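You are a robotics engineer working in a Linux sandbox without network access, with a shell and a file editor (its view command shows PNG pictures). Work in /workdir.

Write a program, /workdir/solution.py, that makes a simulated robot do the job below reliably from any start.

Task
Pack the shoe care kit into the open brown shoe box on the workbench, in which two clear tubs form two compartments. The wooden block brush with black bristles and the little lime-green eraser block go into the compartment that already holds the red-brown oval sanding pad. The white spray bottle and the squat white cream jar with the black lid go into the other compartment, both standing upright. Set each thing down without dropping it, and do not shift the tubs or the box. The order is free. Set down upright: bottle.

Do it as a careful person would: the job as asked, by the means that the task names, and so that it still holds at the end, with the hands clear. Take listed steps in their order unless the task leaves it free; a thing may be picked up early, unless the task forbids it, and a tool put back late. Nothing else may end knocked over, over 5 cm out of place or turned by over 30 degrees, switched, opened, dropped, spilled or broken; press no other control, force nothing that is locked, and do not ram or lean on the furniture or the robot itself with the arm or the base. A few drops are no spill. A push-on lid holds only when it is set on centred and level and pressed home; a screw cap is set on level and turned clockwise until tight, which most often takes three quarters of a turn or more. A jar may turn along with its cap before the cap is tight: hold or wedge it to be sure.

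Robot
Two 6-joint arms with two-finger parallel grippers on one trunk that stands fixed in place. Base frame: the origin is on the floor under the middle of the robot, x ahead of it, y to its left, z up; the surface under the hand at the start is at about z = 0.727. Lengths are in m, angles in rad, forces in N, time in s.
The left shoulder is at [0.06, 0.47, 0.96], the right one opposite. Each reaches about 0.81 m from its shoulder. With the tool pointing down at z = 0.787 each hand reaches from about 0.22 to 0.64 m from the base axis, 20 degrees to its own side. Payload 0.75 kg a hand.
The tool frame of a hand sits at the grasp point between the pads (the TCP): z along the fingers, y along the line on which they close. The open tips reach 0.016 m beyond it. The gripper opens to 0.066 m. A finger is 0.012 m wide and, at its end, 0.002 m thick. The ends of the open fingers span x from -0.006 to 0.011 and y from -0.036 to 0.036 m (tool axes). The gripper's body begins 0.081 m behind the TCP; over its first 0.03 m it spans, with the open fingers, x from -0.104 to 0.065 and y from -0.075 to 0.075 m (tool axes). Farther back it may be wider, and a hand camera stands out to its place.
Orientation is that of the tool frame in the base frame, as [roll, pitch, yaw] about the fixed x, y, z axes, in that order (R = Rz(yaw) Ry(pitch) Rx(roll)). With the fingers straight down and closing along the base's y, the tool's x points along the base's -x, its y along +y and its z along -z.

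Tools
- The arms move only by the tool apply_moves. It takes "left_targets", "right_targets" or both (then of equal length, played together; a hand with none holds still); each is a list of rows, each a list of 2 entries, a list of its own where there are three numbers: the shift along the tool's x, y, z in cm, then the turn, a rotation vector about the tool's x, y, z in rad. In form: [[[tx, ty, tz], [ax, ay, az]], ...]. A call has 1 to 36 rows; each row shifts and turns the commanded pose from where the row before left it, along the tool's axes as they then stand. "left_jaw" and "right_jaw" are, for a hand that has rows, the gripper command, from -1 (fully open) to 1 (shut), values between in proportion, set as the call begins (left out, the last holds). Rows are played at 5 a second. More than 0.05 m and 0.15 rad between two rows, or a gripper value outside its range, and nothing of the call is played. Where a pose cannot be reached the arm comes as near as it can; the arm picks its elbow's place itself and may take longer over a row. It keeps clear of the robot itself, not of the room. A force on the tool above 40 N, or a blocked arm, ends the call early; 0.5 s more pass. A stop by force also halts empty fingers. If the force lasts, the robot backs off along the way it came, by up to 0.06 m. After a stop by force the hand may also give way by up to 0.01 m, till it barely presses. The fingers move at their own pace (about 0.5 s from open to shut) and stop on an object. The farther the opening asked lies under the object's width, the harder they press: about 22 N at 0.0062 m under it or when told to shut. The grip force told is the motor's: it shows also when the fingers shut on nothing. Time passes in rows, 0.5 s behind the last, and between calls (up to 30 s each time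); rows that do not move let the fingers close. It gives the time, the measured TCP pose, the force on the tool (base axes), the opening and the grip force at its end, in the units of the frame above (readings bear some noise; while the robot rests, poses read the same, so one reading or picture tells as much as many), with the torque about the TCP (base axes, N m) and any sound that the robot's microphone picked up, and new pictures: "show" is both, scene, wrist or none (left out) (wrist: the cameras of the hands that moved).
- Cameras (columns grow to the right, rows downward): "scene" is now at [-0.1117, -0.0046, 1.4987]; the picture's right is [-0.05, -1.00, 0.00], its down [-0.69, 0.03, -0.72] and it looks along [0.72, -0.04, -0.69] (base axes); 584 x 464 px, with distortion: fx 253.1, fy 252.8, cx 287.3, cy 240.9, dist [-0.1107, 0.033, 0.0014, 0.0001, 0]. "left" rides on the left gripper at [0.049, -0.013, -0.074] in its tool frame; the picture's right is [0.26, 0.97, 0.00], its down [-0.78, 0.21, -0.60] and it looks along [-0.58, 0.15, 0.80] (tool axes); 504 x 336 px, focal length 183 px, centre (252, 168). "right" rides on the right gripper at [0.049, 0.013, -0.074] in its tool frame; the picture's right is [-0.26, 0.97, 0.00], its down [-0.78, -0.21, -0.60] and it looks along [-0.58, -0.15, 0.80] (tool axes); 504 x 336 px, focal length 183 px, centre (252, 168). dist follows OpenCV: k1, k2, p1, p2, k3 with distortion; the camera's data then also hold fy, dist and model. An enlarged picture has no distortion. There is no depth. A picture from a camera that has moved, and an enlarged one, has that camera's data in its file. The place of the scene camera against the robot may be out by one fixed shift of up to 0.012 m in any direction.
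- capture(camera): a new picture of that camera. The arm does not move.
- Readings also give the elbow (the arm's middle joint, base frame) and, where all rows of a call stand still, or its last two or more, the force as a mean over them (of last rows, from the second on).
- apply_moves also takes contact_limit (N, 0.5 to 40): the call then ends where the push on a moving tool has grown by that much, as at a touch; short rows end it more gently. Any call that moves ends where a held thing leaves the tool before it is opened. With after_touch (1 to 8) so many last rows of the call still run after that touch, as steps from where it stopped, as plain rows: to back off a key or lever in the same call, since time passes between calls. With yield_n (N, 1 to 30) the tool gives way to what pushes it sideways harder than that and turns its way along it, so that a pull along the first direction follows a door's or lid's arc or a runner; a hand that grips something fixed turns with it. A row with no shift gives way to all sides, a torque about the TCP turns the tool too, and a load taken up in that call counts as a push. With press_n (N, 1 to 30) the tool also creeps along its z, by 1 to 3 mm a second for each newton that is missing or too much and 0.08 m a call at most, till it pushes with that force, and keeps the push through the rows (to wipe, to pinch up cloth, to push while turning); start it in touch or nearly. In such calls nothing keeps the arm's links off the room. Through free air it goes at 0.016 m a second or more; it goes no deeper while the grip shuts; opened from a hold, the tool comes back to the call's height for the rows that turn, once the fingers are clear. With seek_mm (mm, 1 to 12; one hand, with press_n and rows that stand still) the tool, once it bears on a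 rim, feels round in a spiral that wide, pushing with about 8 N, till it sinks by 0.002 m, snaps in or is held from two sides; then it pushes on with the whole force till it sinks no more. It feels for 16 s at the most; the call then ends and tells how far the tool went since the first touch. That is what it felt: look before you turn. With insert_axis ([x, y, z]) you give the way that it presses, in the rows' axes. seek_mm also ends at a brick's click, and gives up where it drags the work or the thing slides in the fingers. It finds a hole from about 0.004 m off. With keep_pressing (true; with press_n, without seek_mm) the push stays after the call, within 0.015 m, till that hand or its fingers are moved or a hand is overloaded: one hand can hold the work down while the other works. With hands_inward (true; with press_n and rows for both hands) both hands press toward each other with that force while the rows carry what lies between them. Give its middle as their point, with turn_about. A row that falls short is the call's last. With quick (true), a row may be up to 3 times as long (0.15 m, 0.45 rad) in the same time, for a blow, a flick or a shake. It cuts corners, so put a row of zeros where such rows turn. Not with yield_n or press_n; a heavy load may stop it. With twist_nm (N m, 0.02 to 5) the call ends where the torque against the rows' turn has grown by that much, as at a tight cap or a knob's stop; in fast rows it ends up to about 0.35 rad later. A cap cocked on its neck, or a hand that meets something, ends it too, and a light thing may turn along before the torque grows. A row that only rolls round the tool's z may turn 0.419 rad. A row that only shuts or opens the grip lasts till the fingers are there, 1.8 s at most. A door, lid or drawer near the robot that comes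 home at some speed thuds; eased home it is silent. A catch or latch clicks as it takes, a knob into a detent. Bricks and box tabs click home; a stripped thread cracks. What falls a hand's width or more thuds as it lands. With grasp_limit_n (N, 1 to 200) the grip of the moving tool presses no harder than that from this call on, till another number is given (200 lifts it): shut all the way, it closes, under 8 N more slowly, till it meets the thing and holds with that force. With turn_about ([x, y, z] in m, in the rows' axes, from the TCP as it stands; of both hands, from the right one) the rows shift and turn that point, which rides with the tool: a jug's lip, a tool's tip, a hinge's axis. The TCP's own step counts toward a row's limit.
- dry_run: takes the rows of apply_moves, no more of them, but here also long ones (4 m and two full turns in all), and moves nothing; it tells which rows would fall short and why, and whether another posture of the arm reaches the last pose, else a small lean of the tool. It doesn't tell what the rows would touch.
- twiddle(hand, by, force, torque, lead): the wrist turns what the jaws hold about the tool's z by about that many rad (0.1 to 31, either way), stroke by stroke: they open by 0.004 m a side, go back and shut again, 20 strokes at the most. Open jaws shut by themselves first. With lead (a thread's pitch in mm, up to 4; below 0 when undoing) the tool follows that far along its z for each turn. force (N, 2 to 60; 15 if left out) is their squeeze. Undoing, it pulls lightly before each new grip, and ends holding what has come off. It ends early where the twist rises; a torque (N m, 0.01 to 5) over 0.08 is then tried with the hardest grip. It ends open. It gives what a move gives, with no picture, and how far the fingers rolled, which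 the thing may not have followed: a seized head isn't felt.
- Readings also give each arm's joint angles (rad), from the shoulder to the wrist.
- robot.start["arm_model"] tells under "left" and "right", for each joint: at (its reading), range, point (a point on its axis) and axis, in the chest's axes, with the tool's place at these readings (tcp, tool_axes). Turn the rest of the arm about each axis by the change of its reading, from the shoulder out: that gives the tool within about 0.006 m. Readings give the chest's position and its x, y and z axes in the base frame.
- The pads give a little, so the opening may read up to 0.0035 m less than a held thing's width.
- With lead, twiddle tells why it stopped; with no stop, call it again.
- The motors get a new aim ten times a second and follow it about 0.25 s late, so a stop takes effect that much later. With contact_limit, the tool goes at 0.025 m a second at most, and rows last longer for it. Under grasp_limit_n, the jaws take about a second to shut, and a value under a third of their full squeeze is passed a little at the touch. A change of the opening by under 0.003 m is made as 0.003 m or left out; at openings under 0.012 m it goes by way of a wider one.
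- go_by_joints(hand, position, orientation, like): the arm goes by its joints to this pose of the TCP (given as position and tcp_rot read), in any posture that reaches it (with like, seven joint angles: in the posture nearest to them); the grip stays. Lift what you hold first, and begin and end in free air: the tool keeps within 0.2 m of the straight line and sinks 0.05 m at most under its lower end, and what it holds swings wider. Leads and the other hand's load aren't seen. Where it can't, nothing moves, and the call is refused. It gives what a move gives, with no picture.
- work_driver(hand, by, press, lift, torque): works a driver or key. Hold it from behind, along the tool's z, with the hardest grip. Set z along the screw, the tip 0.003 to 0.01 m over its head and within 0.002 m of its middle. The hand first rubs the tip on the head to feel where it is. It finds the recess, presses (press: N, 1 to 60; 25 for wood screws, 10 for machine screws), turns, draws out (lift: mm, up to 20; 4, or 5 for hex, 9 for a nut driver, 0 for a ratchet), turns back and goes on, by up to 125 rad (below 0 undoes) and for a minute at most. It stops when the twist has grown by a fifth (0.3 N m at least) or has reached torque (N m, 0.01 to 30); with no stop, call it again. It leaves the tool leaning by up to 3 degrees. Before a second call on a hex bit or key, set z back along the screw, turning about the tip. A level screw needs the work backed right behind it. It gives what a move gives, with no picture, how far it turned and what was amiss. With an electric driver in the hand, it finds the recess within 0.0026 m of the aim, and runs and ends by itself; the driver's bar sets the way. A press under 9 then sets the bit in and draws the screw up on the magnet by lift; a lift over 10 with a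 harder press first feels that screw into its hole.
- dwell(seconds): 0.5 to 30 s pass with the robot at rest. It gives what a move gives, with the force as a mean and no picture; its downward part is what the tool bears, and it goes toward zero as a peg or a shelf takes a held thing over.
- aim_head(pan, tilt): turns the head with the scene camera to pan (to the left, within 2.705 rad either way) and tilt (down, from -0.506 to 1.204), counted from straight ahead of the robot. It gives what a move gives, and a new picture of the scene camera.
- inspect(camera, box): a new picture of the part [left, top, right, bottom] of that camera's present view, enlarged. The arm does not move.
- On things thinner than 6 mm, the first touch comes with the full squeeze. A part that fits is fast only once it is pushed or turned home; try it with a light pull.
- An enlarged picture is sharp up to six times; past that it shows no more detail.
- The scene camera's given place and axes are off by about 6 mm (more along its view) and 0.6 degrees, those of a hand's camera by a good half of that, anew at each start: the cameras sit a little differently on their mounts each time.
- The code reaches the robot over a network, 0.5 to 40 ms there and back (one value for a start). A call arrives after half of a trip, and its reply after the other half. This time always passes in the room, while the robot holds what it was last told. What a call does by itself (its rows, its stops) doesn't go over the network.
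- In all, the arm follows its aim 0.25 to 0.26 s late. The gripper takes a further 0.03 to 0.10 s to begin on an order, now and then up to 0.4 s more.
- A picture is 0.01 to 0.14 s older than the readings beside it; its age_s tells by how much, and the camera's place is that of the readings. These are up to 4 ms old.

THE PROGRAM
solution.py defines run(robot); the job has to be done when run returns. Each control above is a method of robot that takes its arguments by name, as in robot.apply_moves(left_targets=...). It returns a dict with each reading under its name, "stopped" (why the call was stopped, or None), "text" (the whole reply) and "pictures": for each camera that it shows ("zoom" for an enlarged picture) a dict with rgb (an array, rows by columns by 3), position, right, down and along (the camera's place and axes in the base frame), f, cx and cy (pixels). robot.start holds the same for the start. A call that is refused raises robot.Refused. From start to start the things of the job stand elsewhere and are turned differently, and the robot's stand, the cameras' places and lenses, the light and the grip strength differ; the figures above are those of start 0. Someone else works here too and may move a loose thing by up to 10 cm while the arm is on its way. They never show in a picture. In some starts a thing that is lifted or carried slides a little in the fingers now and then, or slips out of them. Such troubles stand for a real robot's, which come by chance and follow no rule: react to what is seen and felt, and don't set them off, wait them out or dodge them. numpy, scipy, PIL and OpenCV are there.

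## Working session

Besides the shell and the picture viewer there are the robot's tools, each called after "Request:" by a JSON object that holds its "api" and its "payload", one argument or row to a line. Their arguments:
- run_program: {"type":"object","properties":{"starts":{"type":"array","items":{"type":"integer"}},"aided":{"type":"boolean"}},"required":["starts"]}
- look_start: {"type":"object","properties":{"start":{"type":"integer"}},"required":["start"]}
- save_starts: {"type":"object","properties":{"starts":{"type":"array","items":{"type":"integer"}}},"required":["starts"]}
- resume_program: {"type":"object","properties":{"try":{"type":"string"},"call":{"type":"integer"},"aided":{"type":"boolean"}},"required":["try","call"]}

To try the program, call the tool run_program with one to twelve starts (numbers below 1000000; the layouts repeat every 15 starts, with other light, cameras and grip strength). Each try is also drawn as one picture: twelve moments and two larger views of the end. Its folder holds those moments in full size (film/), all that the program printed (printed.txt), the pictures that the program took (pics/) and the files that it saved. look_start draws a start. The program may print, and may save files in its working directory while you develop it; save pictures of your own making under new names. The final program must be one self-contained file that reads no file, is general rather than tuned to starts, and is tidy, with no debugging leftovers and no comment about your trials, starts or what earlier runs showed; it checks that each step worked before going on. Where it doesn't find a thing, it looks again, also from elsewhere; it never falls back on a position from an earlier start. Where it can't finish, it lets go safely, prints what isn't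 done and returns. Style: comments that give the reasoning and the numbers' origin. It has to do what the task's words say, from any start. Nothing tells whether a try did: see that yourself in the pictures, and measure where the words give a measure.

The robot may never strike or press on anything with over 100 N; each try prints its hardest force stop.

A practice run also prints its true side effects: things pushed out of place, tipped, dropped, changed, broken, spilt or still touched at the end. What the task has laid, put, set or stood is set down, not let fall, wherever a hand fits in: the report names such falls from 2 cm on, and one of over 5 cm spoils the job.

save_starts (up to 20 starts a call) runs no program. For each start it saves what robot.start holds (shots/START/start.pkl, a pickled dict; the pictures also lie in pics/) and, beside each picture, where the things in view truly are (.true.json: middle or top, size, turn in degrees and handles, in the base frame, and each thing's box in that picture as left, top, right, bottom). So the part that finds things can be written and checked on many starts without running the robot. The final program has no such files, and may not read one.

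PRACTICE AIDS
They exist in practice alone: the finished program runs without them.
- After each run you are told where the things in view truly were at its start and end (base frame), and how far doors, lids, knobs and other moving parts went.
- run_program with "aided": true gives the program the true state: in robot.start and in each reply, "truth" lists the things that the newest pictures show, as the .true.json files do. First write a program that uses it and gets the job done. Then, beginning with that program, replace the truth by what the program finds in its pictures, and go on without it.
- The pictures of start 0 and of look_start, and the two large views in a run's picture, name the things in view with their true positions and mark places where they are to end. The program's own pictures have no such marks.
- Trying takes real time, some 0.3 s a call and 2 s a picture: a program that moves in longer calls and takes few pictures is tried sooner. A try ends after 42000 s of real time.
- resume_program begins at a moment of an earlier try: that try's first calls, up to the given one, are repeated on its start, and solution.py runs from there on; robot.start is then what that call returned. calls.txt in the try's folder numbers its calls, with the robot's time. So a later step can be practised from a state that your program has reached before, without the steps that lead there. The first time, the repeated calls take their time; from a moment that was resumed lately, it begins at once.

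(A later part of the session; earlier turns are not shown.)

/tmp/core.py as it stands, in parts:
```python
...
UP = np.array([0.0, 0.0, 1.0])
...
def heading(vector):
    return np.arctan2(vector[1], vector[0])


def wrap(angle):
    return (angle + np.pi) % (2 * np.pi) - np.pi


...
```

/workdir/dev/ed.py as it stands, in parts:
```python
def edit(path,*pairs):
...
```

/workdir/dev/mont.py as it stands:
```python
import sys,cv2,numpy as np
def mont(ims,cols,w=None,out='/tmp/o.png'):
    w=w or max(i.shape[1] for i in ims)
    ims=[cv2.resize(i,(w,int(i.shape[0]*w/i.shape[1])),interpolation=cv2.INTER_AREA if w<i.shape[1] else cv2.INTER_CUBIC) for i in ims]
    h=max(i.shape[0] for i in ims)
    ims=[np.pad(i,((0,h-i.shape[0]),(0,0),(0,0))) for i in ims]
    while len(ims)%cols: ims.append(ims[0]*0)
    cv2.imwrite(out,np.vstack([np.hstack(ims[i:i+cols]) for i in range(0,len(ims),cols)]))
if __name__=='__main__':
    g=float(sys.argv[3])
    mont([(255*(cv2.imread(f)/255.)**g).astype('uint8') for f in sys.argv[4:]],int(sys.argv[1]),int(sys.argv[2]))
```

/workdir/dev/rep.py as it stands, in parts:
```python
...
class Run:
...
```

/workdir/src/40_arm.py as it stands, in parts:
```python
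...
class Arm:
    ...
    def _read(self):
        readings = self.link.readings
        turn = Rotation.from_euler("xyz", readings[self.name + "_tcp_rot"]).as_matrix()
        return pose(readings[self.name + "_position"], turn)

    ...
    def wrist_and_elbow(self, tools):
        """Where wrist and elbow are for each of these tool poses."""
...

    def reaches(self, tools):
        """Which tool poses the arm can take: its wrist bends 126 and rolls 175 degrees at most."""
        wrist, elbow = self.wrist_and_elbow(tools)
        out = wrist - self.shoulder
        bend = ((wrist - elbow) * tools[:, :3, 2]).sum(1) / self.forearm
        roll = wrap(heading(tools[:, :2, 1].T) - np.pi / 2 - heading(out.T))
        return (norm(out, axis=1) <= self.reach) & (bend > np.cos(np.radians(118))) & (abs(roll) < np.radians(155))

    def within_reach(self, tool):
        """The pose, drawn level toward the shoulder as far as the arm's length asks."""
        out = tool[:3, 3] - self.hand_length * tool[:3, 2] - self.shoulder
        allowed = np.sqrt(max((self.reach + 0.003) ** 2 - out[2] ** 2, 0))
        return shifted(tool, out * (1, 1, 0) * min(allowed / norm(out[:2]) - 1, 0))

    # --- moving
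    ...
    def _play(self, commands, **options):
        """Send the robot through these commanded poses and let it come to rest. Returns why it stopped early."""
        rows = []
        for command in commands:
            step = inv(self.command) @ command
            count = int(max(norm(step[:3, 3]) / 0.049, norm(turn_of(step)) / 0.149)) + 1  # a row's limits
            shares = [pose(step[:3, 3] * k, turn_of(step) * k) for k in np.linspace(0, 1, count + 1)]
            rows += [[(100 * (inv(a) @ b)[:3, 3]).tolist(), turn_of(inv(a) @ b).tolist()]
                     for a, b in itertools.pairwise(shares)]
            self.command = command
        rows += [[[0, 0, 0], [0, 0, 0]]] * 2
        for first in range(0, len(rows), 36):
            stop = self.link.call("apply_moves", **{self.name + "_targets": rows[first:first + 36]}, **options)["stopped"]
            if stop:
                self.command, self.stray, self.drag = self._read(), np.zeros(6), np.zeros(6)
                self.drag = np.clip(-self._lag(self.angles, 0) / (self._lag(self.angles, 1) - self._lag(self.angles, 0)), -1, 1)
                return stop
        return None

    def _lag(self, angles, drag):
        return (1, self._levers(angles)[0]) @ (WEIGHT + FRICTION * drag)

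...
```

```bash
cd /workdir && cat dev/logtail.py dev/build.sh && cat dev/rep.py && ls runs
```

```text
import pickle, sys, time, traceback
np.set_printoptions(precision=4,suppress=True,linewidth=200)
EV=[]; STATE={'n':0,'truth':{},'fresh':[],'t':0}; VIEWS=[]
def _who(d=2):
    f=sys._getframe(d); o=[]
    while f and len(o)<4:
        if f.f_code.co_name[0] not in '<_' and f.f_code.co_name not in('run','w'): o.append(f.f_code.co_name)
        f=f.f_back
    return o
def ev(kind,**k): EV.append(dict(kind=kind,n=STATE['n'],t=STATE['t'],who=_who(),**k))
class _Spy:
    def __init__(s,r): s.r=r; s.start={k:v for k,v in r.start.items() if k!='truth'}; s.Refused=r.Refused; STATE['truth'].update({t['name']:t for t in r.start.get('truth',[])})
    def __getattr__(s,n):
        def w(**k):
            o=getattr(s.r,n)(**k); STATE['n']+=1; STATE['t']=o.get('t',STATE['t'])
            tr=o.pop('truth',None) or []
            if o.get('pictures'): STATE['fresh']=[t['name'] for t in tr]
            STATE['truth']={**STATE['truth'],**{t['name']:t for t in tr}}
            extra=[l for l in o.get('text','').split('\n') if n=='apply_moves' and not l.startswith(('t:','left_','right_','chest','head','left joints','right joints'))]
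            ev('call',name=n,args=k,reply={a:b for a,b in o.items() if a not in('pictures','text')},extra=extra)
            return o
        return w
def _vid(v):
    for i,(u,_,_) in enumerate(VIEWS):
        if u is v: return i
def _wrap(owner,name,after):
    f=owner[name] if isinstance(owner,dict) else getattr(owner,name)
    def w(*a,**k):
        r=f(*a,**k); after(r,*a,**k); return r
    if isinstance(owner,dict): owner[name]=w
    else: setattr(owner,name,w)
def _view(r,s,*a,**k): VIEWS.append((r,STATE['truth'],STATE['fresh'])); ev('view',view=len(VIEWS)-1,cam=getattr(s,'name','head'),tool=getattr(s,'pose',None),angles=getattr(s,'angles',None),gap=getattr(s,'gap',None))
_wrap(Arm,'look',_view); _wrap(Head,'view',_view)
_wrap(Thing,'best_fit',lambda r,s,v,*a,**k:ev('fit',thing=s.name,view=_vid(v),frame=r[0],q=r[1]))
_wrap(Thing,'fit',lambda r,s,v,*a,**k:STATE.setdefault('fits',[]).append(r[1]))
def _ih(r,s,th,plan,held,*a,**k): ev('inhand',thing=th.name,view=len(VIEWS)-1,frame=plan.arm.pose@r,held=r,before=held,nominal=inv(pinch_pose(plan.pinch,plan.lean)),q=max(STATE['fits'][-27:]))
_wrap(Job,'in_hand',_ih)
_wrap(Arm,'move',lambda r,s,*g,**k:ev('move',arm=s.name,goal=g[-1],pose=s.pose,stray=s.stray,drag=s.drag,angles=s.angles,cmd=s._solve(s.command,s.angles),gap=s.gap,opts=k))
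_wrap(Arm,'set_gap',lambda r,s,g,**k:ev('gap',arm=s.name,want=g,gap=s.gap,pose=s.pose))
_wrap(Arm,'calibrate',lambda r,s,*a,**k:ev('cal',arm=s.name,q=r,errors=s.errors))
_wrap(Box,'__init__',lambda r,s,*a,**k:ev('box',pose=s.pose,tubs=list(s.tubs.values()),truth=STATE['truth']))
_wrap(globals(),'fit_box',lambda r,v,*a,**k:ev('fitbox',frame=r[0],q=r[2],view=_vid(v)))
_wrap(globals(),'choose',lambda r,room,arms,th,*a,**k:ev('plan',thing=th.name,arm=r.arm.name,cost=r.cost,lean=r.lean,pinch=dict(r.pinch.__dict__),target=r.target))
_lg=Job.let_go
def _let(s,arm,*a,**k): arm.look(); ev('release',view=len(VIEWS)-1,pose=arm.pose); return _lg(s,arm,*a,**k)
Job.let_go=_let
_wrap(globals(),'final_pose',lambda r,room,th,plan,held:ev('final',thing=th.name,frame=r@held,clear=room.clearances(plan.arm,r[None],plan.pinch.width+RELEASE_PLAY,th,held)[0]))
_ti=Trouble.__init__
def _tr(s,*a): _ti(s,*a); ev('trouble',text=str(a[0]))
Trouble.__init__=_tr
_run=run
def run(robot):
    t=time.process_time()
    try: _run(_Spy(robot))
    finally:
        print('robot time %.0f s, %d calls, cpu %.0f s'%(STATE['t'],STATE['n'],time.process_time()-t))
        pickle.dump(dict(start=robot.start,ev=EV,views=[({k:x for k,x in v.__dict__.items() if k in('rgb','f','centre','pose','hidden')},t,f) for v,t,f in VIEWS]),open('log.pkl','wb'))
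cd /workdir; cat src/*.py > solution.py; [ "$1" = clean ] || cat dev/logtail.py $1 >> solution.py; python -c "import solution"; rm -rf __pycache__
import sys; sys.path.insert(0,'/workdir/dev')
from lib import *
from numpy.linalg import inv,norm
S=core()
NM={'cream jar':'brown shoe cream jar','spray bottle':'shoe cleaner bottle','brush':'black bristle brush','eraser':'lime eraser block'}
MID={'cream jar':.021,'spray bottle':.069,'brush':.017,'eraser':.0045}
K={k.name:k for k in S.KIT}
def mm(x): return '('+' '.join('%.1f'%(1e3*v) for v in x)+')'
class Run:
    def __init__(s,name):
        s.name=name; o=pickle.load(open(f'/workdir/runs/{name}/log.pkl','rb')); s.ev=o['ev']; s.views=o['views']; s.start=o['start']
        b=next(e for e in s.ev if e['kind']=='box'); s.box=S.Box.__new__(S.Box); s.box.pose=b['pose']; s.box.tubs=dict(zip((S.PAD_TUB,S.FREE_TUB),b['tubs']))
        t=b['truth'].get('brown shoe box'); s.W=b['pose']@S.pose(-np.array([*t['centre'][:2],S.BENCH])) if t else None
    def view(s,i):
        d=s.views[i][0]; v=S.View(dict(rgb=d['rgb'],f=d['f'],cx=d['centre'][0]+.5,cy=d['centre'][1]+.5),d['pose']); v.hidden=d['hidden']; return v
    def truth(s,i,th):
        _,T,fresh=s.views[i]
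        if NM[th] not in fresh: return None
        t=T[NM[th]]; return S.apply(s.W,t['centre']),t['yaw']+np.degrees(S.heading(s.W[:,0])),t['tilt']
    def err(s,e):
        t=s.truth(e['view'],e['thing']); f=e['frame']
        if f is None: return 'None'
        if t is None: return 'at '+mm(f[:3,3])
        return 'err '+mm(S.apply(f,S.UP*MID[e['thing']])-t[0])+('' if K[e['thing']].round else ' yaw %.1f'%((np.degrees(S.heading(f[:,0]))-t[1]+90)%180-90))+(' tilt %.0f/%s'%(np.degrees(np.arccos(min(1,f[2,2]))),t[2]) if t[2] or f[2,2]<.9995 else '')
    def line(s,e):
        k=e['kind']; w='<'.join(e['who'][:2])
        if k=='fit': return f"fit {e['thing']} v{e['view']} q{e['q']:.2f} {s.err(e)} {w}"
        if k=='inhand':
            d=e['held']@inv(e['nominal']); return f"inhand {e['thing']} v{e['view']} q{e['q']:.2f} {s.err(e)} slide {mm(S.apply(d,[0,0,.01])-[0,0,.01])} {np.degrees(S.turn_of(d)).round(1)}"
        if k=='move': return f"move {e['arm'][0]} z{e['goal'][2,3]:.3f} miss {mm((e['pose']-e['goal'])[:3,3])} {np.degrees(norm(S.turn_of(inv(e['goal'])@e['pose']))):.1f} lag {((e['cmd']-e['angles'])*1e3).round().astype(int)} {w}"
        if k=='gap': return f"gap {e['arm'][0]} {e['want']*1e3:.0f} -> {e['gap']*1e3:.1f}"
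        if k=='cal': return f"cal {e['arm']} q{e['q']:.2f} {np.degrees(e['errors'][:6]).round(1)} {(e['errors'][6:]*1e3).round().astype(int)}"
        if k=='plan': return f"PLAN {e['thing']} {e['arm']} c{e['cost']:.2f} lean {np.degrees(e['lean']):.0f} {e['pinch']}"
        if k=='final': s.cur=e['thing']; return f"final {e['thing']} {mm(S.apply(inv(s.W if s.W is not None else np.eye(4))@e['frame'],S.UP*MID[e['thing']]))} yaw {np.degrees(S.heading(e['frame'][:,0])):.0f} tilt {np.degrees(np.arccos(min(1,e['frame'][2,2]))):.0f} clear {mm(e['clear'][[1,2,3,6]])}"
        if k=='release': return 'release '+str([(n[-6:],t['centre'],t['foot_top_z'][0],t['tilt']) for n,t in s.views[e['view']][1].items() if n==NM.get(getattr(s,'cur',''))])
        if k=='view':
            o=[]; s.seen=getattr(s,'seen',{})
            for n,t in s.views[e['view']][1].items():
                if n in('soapy water box','rinse water box','brown shoe box','oval sanding pad','brown shoe box lid'):
                    c=np.array(t['centre'][:2]); d=c-s.seen.setdefault(n,c)
                    if abs(d).max()>.0012: o.append(n+mm(d)); s.seen[n]=c
            return 'SHIFT '+' '.join(o) if o else None
        if k=='trouble': return 'TROUBLE '+e['text'][:150]
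        if k=='fitbox': return f"fitbox q{e['q']:.2f} {mm((e['frame']-s.box.pose)[:2,3])}"
        if k=='call' and [x for x in e['extra'] if not x.startswith('stops so')]: return 'extra '+' | '.join(e['extra'])[:200]
    def pic(s,e,k=1.5,crop=None):
        v=s.view(e['view']); f=e.get('frame'); sets=[]
        if f is not None and 'thing' in e: sets=[S.apply(f,ol[:,0]) for _,ol in K[e['thing']].outlines(S.apply(inv(f),v.pose[:3,3]))]
        sets+=[np.vstack([o[:,0] for _,o in s.box.outlines(v.pose[:3,3])])]
        im=draw(v,sets,k=k,crop=None if crop is None or f is None else (S.apply(f,S.UP*MID[e['thing']]),crop)).copy()
        cv2.putText(im,'%s v%d q%.2f'%(s.name[4:],e['view'],e.get('q',0)),(5,18),0,.6,(0,255,255),2); return im
if __name__=='__main__':
    r=Run(sys.argv[1]); kinds=sys.argv[2] if len(sys.argv)>2 else 'all'
    if kinds=='pics':
        ims=[]
        for i in map(int,sys.argv[3:]):
            es=[e for e in r.ev if e.get('view')==i]; ims.append(r.pic(es[min(1,len(es)-1)]))
        mont(ims,min(len(ims),2 if len(ims)<5 else 3),700 if len(ims)<5 else 504); sys.exit()
    a,b=map(int,sys.argv[3:5]) if len(sys.argv)>3 else (0,1e9); last=None
    for e in r.ev:
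        if a<=e['n']<=b and (kinds=='all' or (e['kind'] in kinds.lstrip('-').split(','))!=kinds.startswith('-')):
            if e['kind']=='move':
                w=[x for x in e['who'] if x!='descend'][0]
                if w in('park','calibrate'): continue
                if w!=last: print('\n' if last else '',e['n'],' ',w,sep='',end=': ')
                print('%d[%d %d %d]'%(e['goal'][2,3]*1e3,*((e['pose']-e['goal'])[:3,3]*1e3).round()),end=' '); last=w; continue
            l=r.line(e)
            if l and not (kinds=='all' and (e['kind']=='fitbox' or 'survey' in e['who'] and e.get('q',0)>.55)):
                print('\n' if last else '',e['n'],' ',l,sep=''); last=None
002_start0
003_start0
003_start1
003_start12
003_start14
004_start0
004_start14
004_start9
005_start0
006_start0
007_start0
007_start1
008_start1
009_start1
009_start2
009_start3
009_start9
010_start1
011_start11
011_start12
011_start2
011_start3
011_start6
011_start9
```

```bash
cd /workdir && for s in 3 11 12; do echo == $s; python dev/rep.py 011_start$s trouble,plan,inhand,release | cut -c1-220; done
```

```text
== 3
41 PLAN cream jar left c0.36 lean 10 {'width': 0.058, 'z': 0.022, 'ahead': 0.0, 'yaw': 0.0, 'cost': 0.0}
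59 inhand cream jar v25 q0.88 err (-0.8 -0.2 -0.1) slide (-0.0 -0.3 0.0) [ 0.3 -0.1 -0.1]
61 inhand cream jar v26 q0.78 err (-0.0 0.3 -1.6) tilt 2/1 slide (-0.1 -0.2 0.9) [ 0.6 -1.  -0.3]
67 inhand cream jar v28 q0.78 err (-1.3 0.4 -0.6) tilt 0/1 slide (-0.0 -0.1 0.5) [ 0.7 -1.3 -0.5]
75 release []
88 PLAN eraser right c0.53 lean 15 {'width': 0.034, 'z': 0.0, 'ahead': 0.0, 'yaw': 1.5707963267948966, 'cost': 0.0}
98 TROUBLE the eraser is no longer where it was
99 release []
113 PLAN eraser right c0.81 lean 15 {'width': 0.034, 'z': 0.0, 'ahead': 0.0, 'yaw': 1.5707963267948966, 'cost': 0.0}
130 inhand eraser v49 q0.78 err (-3.5 0.0 0.3) yaw -0.0 tilt 12/13 slide (0.4 0.0 0.9) [-0.1  0.   0.2]
132 inhand eraser v50 q0.66 err (-2.3 -0.4 0.8) yaw 0.0 tilt 12/12 slide (1.5 0.0 0.9) [-0.2  0.   0.3]
138 inhand eraser v52 q0.51 err (-2.6 1.3 0.9) yaw 0.2 tilt 7/7 slide (0.0 0.0 0.9) [-0.1  0.   0.2]
145 release []
157 PLAN brush right c0.96 lean 25 {'width': 0.036, 'z': 0.021, 'ahead': 0.01, 'yaw': 0.0, 'cost': 0.05}
174 inhand brush v61 q0.77 err (-2.9 -0.1 -0.5) yaw 0.6 slide (-0.7 0.3 0.8) [-0.4  0.   0.1]
176 inhand brush v62 q0.75 err (-1.0 0.0 0.8) yaw 0.2 tilt 6/6 slide (-0.6 0.3 1.0) [-0.1  0.5  0.1]
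182 inhand brush v64 q0.75 err (-1.6 0.1 1.2) yaw -0.2 tilt 7/7 slide (-0.7 0.2 0.8) [-0.2  0.2  0.2]
190 release []
201 PLAN spray bottle left c0.11 lean 5 {'width': 0.049, 'z': 0.088, 'ahead': 0.0, 'yaw': 0.0, 'cost': 0.0}
219 inhand spray bottle v72 q0.79 err (-1.9 -1.0 1.3) slide (0.3 -0.2 -0.9) [ 0.4  0.5 -0.2]
222 inhand spray bottle v73 q0.78 err (-2.0 0.1 -0.6) tilt 1/1 slide (0.4 -0.1 -1.1) [ 0.2  0.4 -0.2]
228 inhand spray bottle v75 q0.76 err (-2.7 0.1 -0.7) slide (0.4 -0.1 -1.2) [ 0.2  0.4 -0.2]
236 release []
== 11
41 PLAN cream jar left c0.81 lean 25 {'width': 0.058, 'z': 0.027, 'ahead': 0.0, 'yaw': 0.0, 'cost': 0.1}
59 inhand cream jar v25 q0.88 err (0.2 -0.5 0.3) slide (-0.2 -0.1 -0.4) [-0.1 -0.5 -0.1]
61 inhand cream jar v26 q0.81 err (-1.2 -1.3 -0.1) tilt 1/1 slide (-0.3 -0.1 0.2) [-0.3 -0.5 -0. ]
67 inhand cream jar v28 q0.82 err (-0.4 -1.8 0.0) tilt 0/1 slide (-0.3 -0.1 0.2) [-0.4 -0.6 -0. ]
75 release []
88 PLAN eraser right c0.79 lean 20 {'width': 0.034, 'z': 0.0, 'ahead': 0.0, 'yaw': 1.5707963267948966, 'cost': 0.0}
105 inhand eraser v38 q0.74 err (-3.5 3.9 -0.3) yaw -1.2 tilt 1/1 slide (0.2 0.0 2.6) [-0.2  0.7  0.2]
107 inhand eraser v39 q0.55 err (-1.5 4.1 -1.1) yaw -1.0 tilt 7/6 slide (-0.1 0.0 2.6) [-0.1  0.7  0. ]
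113 inhand eraser v41 q0.38 err (-1.6 3.6 -0.8) yaw -1.0 tilt 6/5 slide (0.1 0.0 2.1) [-0.   0.6 -0.1]
120 release []
132 PLAN brush right c1.07 lean 25 {'width': 0.036, 'z': 0.021, 'ahead': 0.01, 'yaw': 0.0, 'cost': 0.05}
139 TROUBLE the brush is no longer where it was
140 release []
154 PLAN brush right c1.07 lean 25 {'width': 0.036, 'z': 0.021, 'ahead': 0.01, 'yaw': 0.0, 'cost': 0.05}
168 TROUBLE the fingers do not get down beside the brush
169 release []
179 PLAN brush right c1.07 lean 25 {'width': 0.036, 'z': 0.021, 'ahead': 0.01, 'yaw': 0.0, 'cost': 0.05}
196 inhand brush v67 q0.77 err (-1.5 1.4 0.9) yaw -0.3 tilt 1/1 slide (3.1 0.4 1.2) [-0.3 -0.2  0.3]
198 inhand brush v68 q0.74 err (-0.6 0.9 -0.3) yaw 0.3 tilt 8/7 slide (2.8 0.3 2.4) [ 0.7 -0.3  0.2]
204 inhand brush v70 q0.71 err (-0.9 0.8 1.6) yaw 0.0 tilt 6/6 slide (3.0 0.6 1.2) [0.3 0.1 0.1]
212 release []
223 PLAN spray bottle left c0.12 lean 10 {'width': 0.049, 'z': 0.088, 'ahead': 0.0, 'yaw': 0.0, 'cost': 0.0}
241 inhand spray bottle v78 q0.75 err (-1.6 -0.8 1.1) tilt 1/1 slide (-1.9 -0.1 -2.1) [ 0.3  0.2 -0.1]
243 inhand spray bottle v79 q0.67 err (-0.3 -1.0 0.3) tilt 1/2 slide (-1.9 -0.1 -2.4) [ 0.3 -0.   0.1]
249 inhand spray bottle v81 q0.71 err (-0.4 -0.2 0.5) tilt 1/1 slide (-2.1 -0.0 -2.2) [ 0.2 -0.   0.2]
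257 release []
== 12
44 PLAN cream jar left c0.47 lean 15 {'width': 0.058, 'z': 0.022, 'ahead': 0.0, 'yaw': 0.0, 'cost': 0.0}
62 inhand cream jar v26 q0.80 err (-1.6 -0.5 0.3) slide (-0.8 -0.3 -0.9) [-0.2 -0.5 -0. ]
64 inhand cream jar v27 q0.79 err (-0.9 -1.3 -0.5) tilt 0/1 slide (-1.2 -0.5 -0.2) [-0.2 -0.8 -0.1]
70 inhand cream jar v29 q0.81 err (-0.7 -1.6 -0.1) tilt 1/1 slide (-1.0 -0.3 -0.6) [-0.3 -0.5 -0.1]
78 release []
91 PLAN eraser right c0.35 lean 10 {'width': 0.034, 'z': 0.0, 'ahead': 0.0, 'yaw': 1.5707963267948966, 'cost': 0.0}
101 TROUBLE the eraser is no longer where it was
102 release []
116 PLAN eraser right c0.64 lean 25 {'width': 0.012, 'z': 0.0, 'ahead': -0.006, 'yaw': 0.0, 'cost': 0.0}
133 inhand eraser v50 q0.34 err (-2.5 2.1 -0.5) yaw 1.1 slide (-0.1 0.6 -0.0) [-0.1  0.  -0.2]
135 inhand eraser v51 q0.27 err (-1.2 1.4 -0.2) yaw 1.0 tilt 15/15 slide (-0.1 0.6 -0.0) [-0.1  0.  -0.2]
141 inhand eraser v53 q0.31 err (-1.3 0.9 0.3) yaw 1.2 tilt 16/16 slide (-0.4 0.6 -0.0) [-0.1  0.  -0.2]
149 release []
161 PLAN brush right c0.71 lean 5 {'width': 0.036, 'z': 0.021, 'ahead': 0.0, 'yaw': 0.0, 'cost': 0.0}
180 inhand brush v62 q0.81 err (-2.5 1.0 0.5) yaw 0.3 slide (-0.2 0.6 -0.1) [-0.   0.2  0.2]
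184 inhand brush v63 q0.73 err (-1.1 0.9 1.0) yaw 0.2 tilt 2/3 slide (-0.0 0.4 0.5) [-0.1 -0.7 -0. ]
190 inhand brush v65 q0.84 err (-1.2 1.0 0.1) yaw -0.1 slide (-0.3 0.5 0.3) [ 0.3 -0.2 -0. ]
198 release []
209 PLAN spray bottle left c0.11 lean 5 {'width': 0.049, 'z': 0.088, 'ahead': 0.0, 'yaw': 0.0, 'cost': 0.0}
227 inhand spray bottle v73 q0.77 err (-0.2 -0.9 0.7) tilt 1/1 slide (0.3 -0.2 -0.4) [-0.2 -0.1 -0. ]
229 inhand spray bottle v74 q0.64 err (-0.3 1.3 0.0) tilt 1/1 slide (0.0 -0.0 -0.1) [-0.2 -0.   0. ]
235 inhand spray bottle v76 q0.70 err (-0.5 0.4 1.0) slide (0.2 -0.2 -0.6) [-0.1 -0.1  0.1]
243 release []
```

```bash
cd /workdir && python dev/rep.py 011_start3 all 80 118 | cut -c1-260; echo; python dev/rep.py 011_start12 all 85 120 | cut -c1-260
```

```text
80 let_go: 942[-6 3 6] 
81 gap l 66 -> 65.0
82 inspect_tub: 941[-2 1 -3] 
83 fit cream jar v30 q0.79 err (-2.3 -0.5 0.1) confirm<inspect_tub
88 PLAN eraser right c0.53 lean 15 {'width': 0.034, 'z': 0.0, 'ahead': 0.0, 'yaw': 1.5707963267948966, 'cost': 0.0}
89 travel: 942[0 1 2] 
90 fit eraser v35 q0.63 err (-1.1 1.7 0.5) yaw 1.3 confirm<approach
91 travel: 942[-1 -3 -3] 
92 gap r 54 -> 54.0
93 take: 816[0 3 2] 801[1 0 0] 
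95 fit eraser v36 q0.71 err (-2.9 0.9 0.6) yaw -0.0 confirm<track
96 take: 780[0 0 0] 765[-1 0 -1] 
98 fit eraser v37 q0.16 err (19.2 -94.3 0.5) yaw -20.7 confirm<track
98 TROUBLE the eraser is no longer where it was
99 release []
100 let_go: 764[-1 0 -1] 
101 gap r 61 -> 61.2
102 let_go: 788[0 0 -1] 818[0 -3 -2] 942[-1 0 -3] 
105 gap r 66 -> 66.1
108 fit eraser v40 q0.10 err (20.8 -95.9 0.5) yaw -16.5 confirm<survey
112 fit eraser v43 q0.00 None seek_by_head<survey
113 PLAN eraser right c0.81 lean 15 {'width': 0.034, 'z': 0.0, 'ahead': 0.0, 'yaw': 1.5707963267948966, 'cost': 0.0}
114 travel: 942[0 -1 2] 
115 fit eraser v46 q0.66 err (-2.4 3.1 0.5) yaw 0.1 confirm<approach
116 travel: 942[0 -2 -4] 
117 gap r 54 -> 54.0
118 take: 816[1 1 4] 

85 inspect_tub: 941[-1 -1 -3] 
86 fit cream jar v31 q0.84 err (-2.2 -0.7 0.1) confirm<inspect_tub
91 PLAN eraser right c0.35 lean 10 {'width': 0.034, 'z': 0.0, 'ahead': 0.0, 'yaw': 1.5707963267948966, 'cost': 0.0}
92 travel: 942[0 0 3] 
93 fit eraser v36 q0.68 err (-2.6 2.0 0.5) yaw -0.0 confirm<approach
94 travel: 942[1 0 0] 
95 gap r 54 -> 54.0
96 take: 816[1 1 2] 801[0 1 0] 
98 fit eraser v37 q0.74 err (-3.2 1.8 0.5) yaw -1.5 confirm<track
99 take: 780[1 0 0] 765[1 0 1] 
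101 fit eraser v38 q0.09 err (-84.1 15.9 0.5) yaw -3.2 confirm<track
101 TROUBLE the eraser is no longer where it was
102 release []
103 let_go: 766[0 0 0] 
104 gap r 61 -> 61.1
105 let_go: 791[-2 -1 -4] 821[0 0 0] 942[0 -1 -1] 
108 gap r 66 -> 65.9
111 fit eraser v41 q0.09 err (-84.7 14.4 0.5) yaw 2.2 confirm<survey
115 fit eraser v44 q0.00 None seek_by_head<survey
116 PLAN eraser right c0.64 lean 25 {'width': 0.012, 'z': 0.0, 'ahead': -0.006, 'yaw': 0.0, 'cost': 0.0}
117 travel: 941[-1 0 1] 
118 fit eraser v47 q0.67 err (0.1 1.0 0.5) yaw 1.7 confirm<approach
119 travel: 941[-1 -2 -2] 
120 gap r 32 -> 31.8
```

```bash
cd /workdir && python dev/rep.py 011_start11 all 126 196 | cut -c1-360
```

```text
126 gap r 66 -> 66.0
127 inspect_tub: 941[0 1 5] 
128 fit eraser v43 q0.63 err (-0.5 -0.0 -0.5) yaw -0.2 confirm<inspect_tub
132 PLAN brush right c1.07 lean 25 {'width': 0.036, 'z': 0.021, 'ahead': 0.01, 'yaw': 0.0, 'cost': 0.05}
133 travel: 941[-2 2 2] 
134 fit brush v47 q0.58 err (0.6 1.3 0.3) yaw 0.1 confirm<approach
134 fit spray bottle v47 q0.37 err (-0.5 -0.2 0.3) confirm<approach
135 travel: 941[-3 -3 -2] 
136 gap r 56 -> 56.0
137 take: 840[2 0 3] 825[0 1 1] 
139 fit brush v48 q0.07 err (-19.0 52.5 0.2) yaw -3.8 confirm<track
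139 TROUBLE the brush is no longer where it was
140 release []
141 let_go: 826[0 0 0] 
142 gap r 63 -> 62.8
143 let_go: 851[-1 -1 -4] 881[0 0 -1] 941[-1 0 0] 
146 gap r 66 -> 66.0
149 fit brush v51 q0.11 err (-18.5 53.8 0.2) yaw -3.6 confirm<survey
152 fit brush v53 q0.38 err (95.9 713.7 -0.0) yaw -6.7 seek_by_head<survey
153 fit brush v55 q0.36 err (89.7 708.6 -0.0) yaw -6.6 seek<seek_by_head
154 PLAN brush right c1.07 lean 25 {'width': 0.036, 'z': 0.021, 'ahead': 0.01, 'yaw': 0.0, 'cost': 0.05}
155 travel: 941[-1 2 2] 
156 fit brush v57 q0.58 err (0.7 2.1 0.2) yaw 0.1 confirm<approach
156 fit spray bottle v57 q0.25 err (-0.7 0.9 0.2) confirm<approach
156 fit spray bottle v57 q0.23 err (-6.7 -87.0 0.2) seek<approach
157 travel: 941[-4 -2 -4] 
158 gap r 56 -> 56.0
159 take: 840[1 1 3] 825[0 1 1] 
161 fit brush v58 q0.60 err (0.3 2.1 0.2) yaw 0.1 confirm<track
162 take: 804[0 0 0] 789[1 0 0] 
164 fit brush v59 q0.71 err (-0.8 1.9 1.2) yaw -0.0 confirm<track
165 take: 784[0 0 1] 780[-1 -1 -2] 
167 extra right hand out of reach, approached as far as the arm can: row 1 (row 1: the arm can't take that pose from this posture; short by 0.006 m and 0.017 rad)
167 take: 769[0 0 6] 
168 extra right hand out of reach, approached as far as the arm can: row 1 (row 1: the arm can't take that pose from this posture; short by 0.007 m and 0.0 rad)
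168 take: 765[0 0 8] 
168 TROUBLE the fingers do not get down beside the brush
169 release []
170 let_go: 773[-3 -4 -2] 
171 gap r 63 -> 62.8
172 let_go: 796[-3 -3 2] 826[2 2 3] 941[1 2 5] 
175 gap r 66 -> 66.0
179 PLAN brush right c1.07 lean 25 {'width': 0.036, 'z': 0.021, 'ahead': 0.01, 'yaw': 0.0, 'cost': 0.05}
180 travel: 941[-1 3 13] 
181 fit brush v64 q0.60 err (0.8 1.7 0.2) yaw 0.2 confirm<approach
181 fit spray bottle v64 q0.28 err (-0.5 0.3 0.2) confirm<approach
181 fit spray bottle v64 q0.21 err (-3.0 -35.1 0.2) seek<approach
182 travel: 941[0 0 6] 
183 gap r 56 -> 56.0
184 take: 840[-1 0 8] 825[0 1 4] 
186 fit brush v65 q0.59 err (0.7 2.1 0.2) yaw 0.0 confirm<track
187 take: 804[0 0 1] 789[0 0 1] 
189 fit brush v66 q0.69 err (-0.5 2.0 0.9) yaw -0.0 confirm<track
190 take: 784[0 0 0] 780[-1 -1 -1] 
192 extra right hand out of reach, approached as far as the arm can: row 1 (row 1: the arm can't take that pose from this posture; short by 0.006 m and 0.017 rad)
192 take: 769[-1 -1 6] 765[1 0 3] 
194 gap r 0 -> 35.0
195 carry: 789[-3 -1 -3] 
196 inhand brush v67 q0.77 err (-1.5 1.4 0.9) yaw -0.3 tilt 1/1 slide (3.1 0.4 1.2) [-0.3 -0.2  0.3]
196 final brush (562.0 -76.2 757.7) yaw 12 tilt 6 clear (8.2 16.8 13.6 5.5)
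```

```bash
cd /workdir && cat > /tmp/a.py <<'E'
import sys; sys.path.insert(0,'dev')
from rep import *
r=Run('011_start11')
print(r.start['arm_model']['right']['range'])
for e in r.ev:
    if 160<=e['n']<=170 or 189<=e['n']<=195:
        if e['kind']=='move': print(e['n'],e['goal'][:3,3].round(4),e['angles'].round(3),e['cmd'].round(3))
        if e['kind']=='call' and e['name']=='apply_moves': print('   ',e['reply']['right_elbow'],e['reply']['right_contact_force'],np.round(e['args']['right_targets'][0][0],2),np.round(e['args']['right_targets'][0][1],3))
E
python /tmp/a.py; cat dev/lib.py; grep -c . runs/011_start11/calls.txt; for s in 2 3 6 9 11 12; do python dev/rep.py 011_start$s call | cut -c1-200; done
```

```text
[[-3.05433, 3.05433], [-1.81514, 1.22173], [0.0, 0.0], [0.03491, 3.10669], [-3.05433, 3.05433], [-1.8326, 2.19911], [-3.05433, 3.05433]]
    [0.1422, -0.405, 1.2469] [2.7, 1.3, 7.8] [ 0.35 -0.04  0.7 ] [ 0.     0.    -0.001]
160 [ 0.3405 -0.2269  0.8257] [ 0.666  0.153  2.353  0.305  0.219 -0.341] [ 0.658  0.154  2.354  0.321  0.214 -0.37 ]
    [0.1592, -0.392, 1.239] [0.7, -2.1, 6.1] [0.32 0.05 1.01] [-0.001  0.    -0.004]
162 [ 0.3414 -0.2242  0.8047] [ 0.665  0.228  2.352  0.483  0.154 -0.535] [ 0.663  0.229  2.35   0.481  0.148 -0.536]
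    [0.17, -0.383, 1.2318] [2.0, -1.5, 4.8] [0.45 0.05 0.7 ] [-0.001  0.003 -0.   ]
163 [ 0.3414 -0.2242  0.7897] [ 0.667  0.281  2.354  0.74   0.105 -0.787] [ 0.667  0.28   2.356  0.721  0.101 -0.773]
    [0.172, -0.3809, 1.23] [2.7, -1.6, 2.7] [0.3  0.08 0.4 ] [0.001 0.    0.001]
165 [ 0.3404 -0.2244  0.7847] [ 0.671  0.291  2.361  0.869  0.089 -0.916] [ 0.671  0.294  2.36   0.85   0.086 -0.898]
    [0.176, -0.3772, 1.2268] [-6.1, -5.8, 6.7] [-0.2  -0.05  0.41] [-0.    -0.007  0.003]
166 [ 0.3404 -0.2244  0.7807] [ 0.675  0.312  2.36   0.915  0.075 -0.95 ] [ 0.67   0.311  2.352  1.003  0.078 -1.049]
    [0.1789, -0.3751, 1.2251] [-7.4, -6.7, 7.1] [-0.2  -0.17  0.92] [-0.003 -0.021 -0.001]
167 [ 0.3404 -0.2244  0.7698] [ 0.675  0.324  2.353  0.987  0.075 -1.034] [ 0.664  0.347  2.343  1.656  0.073 -1.709]
    [0.1811, -0.3739, 1.224] [-6.2, -3.4, 4.5] [ 0.72 -0.05  0.73] [-0.002 -0.004  0.005]
168 [ 0.3404 -0.2244  0.7658] [ 0.674  0.333  2.354  1.217  0.068 -1.267] [ 0.661  0.377  2.355  2.168  0.093 -2.22 ]
    [0.1811, -0.3739, 1.224] [0.9, 1.7, -3.5] [-0.18  0.06 -0.71] [ 0.003  0.014 -0.009]
170 [ 0.3407 -0.2241  0.774 ] [ 0.672  0.333  2.354  0.841  0.081 -0.892] [ 0.664  0.348  2.354  1.673  0.072 -1.73 ]
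    [0.173, -0.3799, 1.23] [2.8, -2.5, 1.6] [0.31 0.21 0.49] [-0.001  0.     0.001]
190 [ 0.3407 -0.2243  0.7847] [ 0.672  0.294  2.359  0.819  0.09  -0.861] [ 0.662  0.335  2.367  1.704  0.081 -1.755]
    [0.1761, -0.3781, 1.2282] [-3.8, -4.7, 5.3] [-0.08 -0.05  0.38] [-0.002 -0.006  0.   ]
191 [ 0.3407 -0.2243  0.7807] [ 0.673  0.31   2.359  0.941  0.08  -0.979] [ 0.66   0.351  2.362  1.886  0.087 -1.938]
    [0.179, -0.3749, 1.2249] [-7.3, -7.8, 6.6] [-0.3  -0.13  0.95] [-0.002 -0.022 -0.002]
192 [ 0.3407 -0.2243  0.7698] [ 0.673  0.324  2.359  1.096  0.073 -1.142] [ 0.657  0.389  2.349  2.273  0.113 -2.33 ]
    [0.185, -0.3711, 1.2209] [-5.8, -3.6, 3.6] [ 0.07 -0.08  0.74] [-0.001 -0.013  0.003]
193 [ 0.3407 -0.2243  0.7658] [ 0.67   0.352  2.353  1.63   0.071 -1.683] [ 0.655  0.419  2.344  2.467  0.144 -2.523]
    [0.185, -0.3711, 1.2209] [-3.5, -2.8, 3.5] [0. 0. 0.] [0. 0. 0.]
    [0.172, -0.3819, 1.2308] [2.6, 6.4, -8.2] [-1.08 -0.06 -1.24] [ 0.003 -0.021  0.001]
195 [ 0.3433 -0.2238  0.7896] [ 0.668  0.288  2.356  0.768  0.102 -0.81 ] [ 0.653  0.312  2.353  1.781  0.09  -1.834]
import numpy as np, cv2, pickle, json, sys
from scipy.spatial.transform import Rotation as Rot
from scipy.optimize import least_squares
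np.set_printoptions(precision=4,suppress=True,linewidth=160)
sys.path.insert(0,'/workdir/dev'); sys.path.insert(0,'/workdir')
from mont import mont
def loadpic(base):
    c=json.load(open(base+'.json')); c={k:(np.array(v) if isinstance(v,list) else v) for k,v in c.items()}
    c['rgb']=cv2.imread(base+'.png')[...,::-1].copy(); return c
def camR(c): return np.stack([c['right'],c['down'],c['along']],1)
def proj(c,P,R=None,t=None):
    R=camR(c) if R is None else R; t=c['position'] if t is None else t
    d=(np.atleast_2d(P)-t)@R; x=d[:,0]/d[:,2]; y=d[:,1]/d[:,2]
    if 'dist' in c:
        k=c['dist']; r=x*x+y*y; s=1+k[0]*r+k[1]*r*r; x,y=x*s+2*k[2]*x*y+k[3]*(r+2*x*x),y*s+k[2]*(r+2*y*y)+2*k[3]*x*y
    return np.stack([c['f']*x+c['cx'], c.get('fy',c['f'])*y+c['cy']],1)
def ray(c,uv,R=None):
    R=camR(c) if R is None else R; uv=np.atleast_2d(uv).astype(float)
    return np.stack([(uv[:,0]-c['cx'])/c['f'],(uv[:,1]-c['cy'])/c.get('fy',c['f']),np.ones(len(uv))],1)@R.T
def gam(im,g=0.7): return (255*(im/255.)**g).astype('uint8')
def grid(im,box,k,step=20,g=0.7):
    l,t,r,b=box; o=cv2.resize(gam(im[t:b,l:r,::-1],g),None,fx=k,fy=k,interpolation=cv2.INTER_CUBIC)
    for x in range((l//step+1)*step,r,step):
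        X=int((x-l+.5)*k); cv2.putText(o,str(x),(X-10,10),0,.35,(0,255,255))
        for y in range((t//step+1)*step,b,step): cv2.circle(o,(X,int((y-t+.5)*k)),1,(0,255,255),-1)
    for y in range((t//step+1)*step,b,step): cv2.putText(o,str(y),(0,int((y-t+.5)*k)+3),0,.35,(0,255,255))
    return o
import types,glob
def core():
    m=types.ModuleType('core'); sys.modules['core']=m
    src=''.join(open(f).read() for f in sorted(glob.glob('/workdir/src/*.py'))); open('/tmp/core.py','w').write(src)
    exec(compile(src,'/tmp/core.py','exec'),m.__dict__); return m
def loadviews(S,run):
    o=pickle.load(open(f'/workdir/runs/{run}/out.pkl','rb')); V=[]
    for n,d in o['views']:
        v=S.View(dict(rgb=d['rgb'],f=d['f'],cx=d['centre'][0]+.5,cy=d['centre'][1]+.5),d['pose']); v.hidden=d['hidden']; v.other=d.get('other'); V.append((n,v))
    return o,V
def draw(v,sets,k=1,g=.7,crop=None):
    im=gam(np.uint8(v.rgb[...,::-1]),g).copy()
    cs=cv2.findContours(v.hidden,cv2.RETR_LIST,cv2.CHAIN_APPROX_NONE)[0]; cv2.drawContours(im,cs,-1,(160,90,0),1)
    im=cv2.resize(im,None,fx=k,fy=k,interpolation=cv2.INTER_CUBIC)
    for P,col in zip(sets,[(0,0,255),(0,255,0),(255,0,255),(255,255,0),(0,255,255)]*5):
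        for u in v.project(np.asarray(P).reshape(-1,3)):
            if abs(u).max()<5000: cv2.circle(im,(int((u[0]+.5)*k),int((u[1]+.5)*k)),1,col,-1)
    if crop is not None:
        u=(v.project(np.asarray(crop[0]))*k).astype(int); h=crop[1]
        im=np.pad(im,((2*h,2*h),(2*h,2*h),(0,0))); u=np.clip(u,-h,np.array(im.shape[1::-1])-3*h); im=im[u[1]+h:u[1]+3*h,u[0]+h:u[0]+3*h]
    return im
266
167 extra right hand out of reach, approached as far as the arm can: row 1 (row 1: the arm can't take that pose from this posture; short by 0.006 m and 0.017 rad)
168 extra right hand out of reach, approached as far as the arm can: row 1 (row 1: the arm can't take that pose from this posture; short by 0.007 m and 0.0 rad)
192 extra right hand out of reach, approached as far as the arm can: row 1 (row 1: the arm can't take that pose from this posture; short by 0.006 m and 0.017 rad)
217 extra right hand out of reach, approached as far as the arm can: row 7 (row 7: the arm is stretched; short by 0.01 m and 0.0 rad)
182 extra stops so far: 1, the hardest at 40 N | stopped in row 3 (right hand): the force on the tool passed its limit at 40 N (the readings are from after the stop); the commanded pose is now the mea
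```

```bash
cd /workdir && cat dev/ed.py dev/plantest.py && cat > /tmp/a.py <<'E'
import sys; sys.path.insert(0,'dev')
from rep import *
for n in (2,3,6,9,11,12):
    r=Run('011_start%d'%n); last={}
    for e in r.ev:
        if e['kind']=='view':
            _,T,fresh=r.views[e['view']]
            for k in fresh:
                t=T[k]
                if k in last and 'centre' in t and norm(np.subtract(t['centre'],last[k]['centre']))>.004 and abs(t['centre'][2]-last[k]['centre'][2])<.002: print(n,e['n'],k,last[k]['centre'],last[k]['yaw'],'->',t['centre'],t['yaw'])
                last[k]=t
E
python /tmp/a.py
```

```text
def edit(path,*pairs):
    path='/workdir/'+path; s=open(path).read()
    for p in pairs:
        if len(p)==2:
            assert p[0] in s,p[0]; s=s.replace(*p)
        else:
            i=s.index(p[0]); j=len(s) if p[1] is None else s.index(p[1],i); s=s[:i]+p[2]+s[j:]
    open(path,'w').write(s)
import sys,time; sys.path.insert(0,'/workdir/dev')
from lib import *
S=core(); import os; ALL=os.environ.get('ALL')
NM={'cream jar':'brown shoe cream jar','spray bottle':'shoe cleaner bottle','brush':'black bristle brush','eraser':'lime eraser block'}
def setup(s):
    T={t['name']:t for c in ['scene','left','right'] for t in json.load(open(f'/workdir/shots/{s}/pics/000_{c}.true.json'))['things']}
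    class R: start=pickle.load(open(f'/workdir/shots/{s}/start.pkl','rb'))
    l=S.Link(R); arms=[S.Arm(l,h) for h in('left','right')]
    box=S.Box.__new__(S.Box); box.pose=S.on_bench(*T['brown shoe box']['centre'][:2]); box.tubs={t:box.pose@S.pose((0,t.y,0)) for t in(S.PAD_TUB,S.FREE_TUB)}
    return arms,S.Room(box,{k:S.on_bench(*T[NM[k.name]]['centre'][:2],np.radians(T[NM[k.name]]['yaw'])) for k in S.KIT})
if __name__=='__main__':
  for s in map(int,sys.argv[1:]):
    arms,room=setup(s); todo=list(S.KIT); t=time.time()
    for k in S.KIT:
        todo.remove(k); partner=next((o for o in todo if o.tub is k.tub),None)
        try: p=S.choose(room,arms,k,partner)
        except S.Trouble as e: print(s,e); continue
        g=room.places[k]@p.grasp; n=p.arm._numbers(g)
        held=np.linalg.inv(S.pinch_pose(p.pinch,p.lean)); tl=S.final_pose(room,k,p,held); loc=np.linalg.inv(room.box.tubs[k.tub])@tl@held
        c=lambda x:np.minimum(99,(x[0]*1e3).round()).astype(int)
        if not k.round or ALL: print('%2d %-6s %s c%.2f az%4.0f lean%3.0f roll%3.0f w%2.0f x%2.0f'%(s,k.name[-6:],p.arm.name[0],p.cost,np.degrees(n[6]),np.degrees(p.lean),np.degrees(n[3]),p.pinch.width*1e3,p.pinch.ahead*1e3),c(room.clearances(p.arm,g[None],p.pinch.width+.02,k)).min(),'->',(loc[:2,3]*1e3).round().astype(int),'%.0f tilt %.0f'%(np.degrees(S.heading(loc[:,0])),np.degrees(np.arccos(min(1,loc[2,2])))),c(room.clearances(p.arm,tl[None],p.pinch.width+.007,k,held))[[1,2,3,6]])
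        room.places[k]=p.target
  print(time.time()-t)
2 22 black trainer [0.533, -0.5, 0.779] 90.0 -> [0.638, -0.487, 0.779] 91.0
2 32 black trainer [0.638, -0.487, 0.779] 91.0 -> [0.533, -0.5, 0.779] 90.0
2 134 black trainer [0.533, -0.5, 0.779] 90.0 -> [0.638, -0.487, 0.779] 91.0
2 177 black trainer [0.638, -0.487, 0.779] 91.0 -> [0.533, -0.5, 0.779] 90.0
3 22 black trainer [0.533, -0.4, 0.779] 90.0 -> [0.638, -0.387, 0.779] 91.0
3 24 black trainer [0.638, -0.387, 0.779] 91.0 -> [0.533, -0.4, 0.779] 90.0
3 90 black trainer [0.533, -0.4, 0.779] 90.0 -> [0.638, -0.387, 0.779] 91.0
3 98 lime eraser block [0.348, -0.121, 0.731] -16.0 -> [0.326, -0.025, 0.731] 1.0
3 107 black trainer [0.638, -0.387, 0.779] 91.0 -> [0.533, -0.4, 0.779] 90.0
3 159 black trainer [0.533, -0.4, 0.779] 90.0 -> [0.638, -0.387, 0.779] 91.0
3 200 black trainer [0.638, -0.387, 0.779] 91.0 -> [0.533, -0.4, 0.779] 90.0
6 22 black trainer [0.483, -0.4, 0.779] 90.0 -> [0.588, -0.387, 0.779] 91.0
6 24 black trainer [0.588, -0.387, 0.779] 91.0 -> [0.483, -0.4, 0.779] 90.0
6 90 black trainer [0.483, -0.4, 0.779] 90.0 -> [0.588, -0.387, 0.779] 91.0
6 130 black trainer [0.588, -0.387, 0.779] 91.0 -> [0.483, -0.4, 0.779] 90.0
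6 134 black trainer [0.483, -0.4, 0.779] 90.0 -> [0.588, -0.387, 0.779] 91.0
6 176 black trainer [0.588, -0.387, 0.779] 91.0 -> [0.483, -0.4, 0.779] 90.0
6 218 shoe cleaner bottle [0.418, 0.11, 0.805] 123.0 -> [0.421, 0.113, 0.804] 123.0Traceback (most recent call last):
  File "/tmp/a.py", line 10, in <module>
    if k in last and 'centre' in t and norm(np.subtract(t['centre'],last[k]['centre']))>.004 and abs(t['centre'][2]-last[k]['centre'][2])<.002: print(n,e['n'],k,last[k]['centre'],last[k]['yaw'],'->',t['centre'],t['yaw'])
                                                                                                                                                                                   ~~~~~~~^^^^^^^
KeyError: 'yaw'
```

```bash
cd /workdir && PYTHONPATH=dev python -B - <<'E'
from ed import edit
edit('src/40_arm.py',
('    def reaches(self, tools):','    def within_reach(',
'''    def reaches(self, tools):
        """Which tool poses the arm can take and steer well.

        The wrist bends 126 and rolls 175 degrees at most. Nearly straight, it would have to spin
        round for a small move, so it stays bent downward.
        """
        wrist, elbow = self.wrist_and_elbow(tools)
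        out, forearm, fingers = wrist - self.shoulder, (wrist - elbow) / self.forearm, tools[:, :3, 2]
        bend = np.degrees(np.arccos(np.clip((forearm * fingers).sum(1), -1, 1)))
        downward = (np.cross(forearm, fingers) * np.cross(UP, out)).sum(1) > 0
        roll = np.degrees(wrap(heading(tools[:, :2, 1].T) - np.pi / 2 - heading(out.T)))
        return (norm(out, axis=1) <= self.reach) & downward & (bend > 13) & (bend < 118) & (abs(roll) < 155)

'''),
('''                self.command, self.stray, self.drag = self._read(), np.zeros(6), np.zeros(6)
                self.drag = np.clip(-self._lag(self.angles, 0) / (self._lag(self.angles, 1) - self._lag(self.angles, 0)), -1, 1)
''','''                # The robot now commands the pose that it reads, so friction is what bears the weight.
                weight = self._lag(self.angles, 0)
                self.command, self.stray = self._read(), np.zeros(6)
                self.drag = np.clip(weight / (weight - self._lag(self.angles, 1)), -1, 1)
'''))
E
python dev/plantest.py 0 1 2 3 4 5 6 7 > /tmp/p1 & python dev/plantest.py 8 9 10 11 12 13 14 > /tmp/p2; wait; cat /tmp/p1 /tmp/p2
```

```text
 0 eraser r c0.37 az 139 lean 15 roll -0 w34 x 0 24 -> [ 0 26] -0 tilt 3 [12 17 20 11]
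 0 brush  r c0.49 az  32 lean 10 roll  0 w36 x 0 49 -> [ 0 -8] 0 tilt 6 [ 9 24 15 10]
 1 eraser r c0.31 az  57 lean 15 roll -0 w34 x 0 31 -> [ 0 26] -0 tilt 3 [12 17 20 11]
 1 brush  r c0.49 az  21 lean 10 roll -0 w36 x 0 86 -> [ 0 -8] 0 tilt 6 [ 9 24 15 10]
 2 eraser r c0.52 az 194 lean 15 roll  0 w34 x 0 17 -> [ 0 26] -0 tilt 3 [12 17 20 11]
 2 brush  r c0.43 az  66 lean  5 roll  0 w36 x 0 58 -> [-6 -8] 180 tilt 6 [ 9 25 31 10]
 3 eraser r c0.66 az  74 lean 20 roll -0 w34 x 0 30 -> [ 0 26] 0 tilt 6 [13  8  8 11]
 3 brush  r c1.05 az  53 lean 20 roll -0 w36 x 0 91 -> [12 -4] 18 tilt 3 [ 5 14 17  5]
 4 eraser r c0.31 az  47 lean 15 roll  0 w34 x 0 34 -> [ 0 26] -0 tilt 3 [12 17 20 11]
 4 brush  r c0.50 az  -8 lean 10 roll -0 w36 x 0 50 -> [ 0 -8] 0 tilt 6 [ 9 24 15 10]
 5 eraser r c0.29 az  83 lean 10 roll -0 w34 x 0 33 -> [ 0 26] -0 tilt 3 [12 17 17 12]
 5 brush  r c0.58 az  73 lean  5 roll  6 w36 x 0 18 -> [-6 -8] 180 tilt 6 [ 9 25 31 10]
 6 eraser r c0.96 az  92 lean 15 roll-12 w34 x 0 10 -> [ 0 26] -0 tilt 3 [12 17 20 11]
 6 brush  r c0.54 az  86 lean 15 roll -0 w36 x10 63 -> [ 6 -8] -0 tilt 6 [ 9 21 21 10]
 7 eraser r c0.31 az  61 lean 15 roll  0 w34 x 0 30 -> [ 0 26] -0 tilt 3 [12 17 20 11]
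 7 brush  r c0.54 az 129 lean 10 roll  0 w36 x 0 52 -> [ 0 -8] 0 tilt 6 [ 9 24 15 10]
12.915886402130127
 8 eraser r c0.34 az  84 lean 15 roll  0 w34 x 0 22 -> [ 0 26] -0 tilt 3 [12 17 20 11]
 8 brush  r c0.56 az 134 lean 10 roll  0 w36 x 0 32 -> [ 0 -8] 0 tilt 6 [ 9 24 15 10]
 9 eraser l c1.24 az -89 lean 20 roll -6 w34 x 0 14 -> [ 28 -26] -165 tilt 6 [6 8 8 7]
 9 brush  r c2.05 az 139 lean 35 roll -0 w36 x20 63 -> [6 0] 24 tilt 6 [4 4 6 7]
10 eraser r c0.66 az  44 lean 20 roll  0 w34 x 0 31 -> [14 26] 0 tilt 12 [13 11 12 12]
10 brush  r c1.05 az  51 lean 20 roll  0 w36 x 0 98 -> [12 -4] 18 tilt 3 [ 5 14 17  5]
11 eraser r c0.75 az 121 lean 20 roll  0 w34 x 0 18 -> [ 0 26] 0 tilt 6 [13  8  8 11]
11 brush  r c1.12 az  42 lean 20 roll -6 w36 x 0 35 -> [ 0 -8] 0 tilt 3 [ 4 14  6 10]
12 eraser r c0.36 az 142 lean 15 roll  0 w34 x 0 32 -> [ 0 26] -0 tilt 3 [12 17 20 11]
12 brush  r c0.54 az 141 lean 10 roll  0 w36 x 0 39 -> [ 0 -8] 0 tilt 6 [ 9 24 15 10]
13 eraser r c0.35 az -16 lean 15 roll -0 w34 x 0 27 -> [ 0 26] -0 tilt 3 [12 17 20 11]
13 brush  r c0.52 az 116 lean 10 roll -0 w36 x 0 78 -> [ 0 -8] 0 tilt 6 [ 9 24 15 10]
14 eraser r c0.31 az  46 lean 15 roll  0 w34 x 0 32 -> [ 0 26] -0 tilt 3 [12 17 20 11]
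14 brush  r c0.67 az  17 lean 10 roll  6 w36 x 0 18 -> [ 0 -8] 0 tilt 6 [ 9 24 15 10]
12.024250984191895
```

```bash
cd /workdir && bash dev/build.sh
```

```text
(no output)
```

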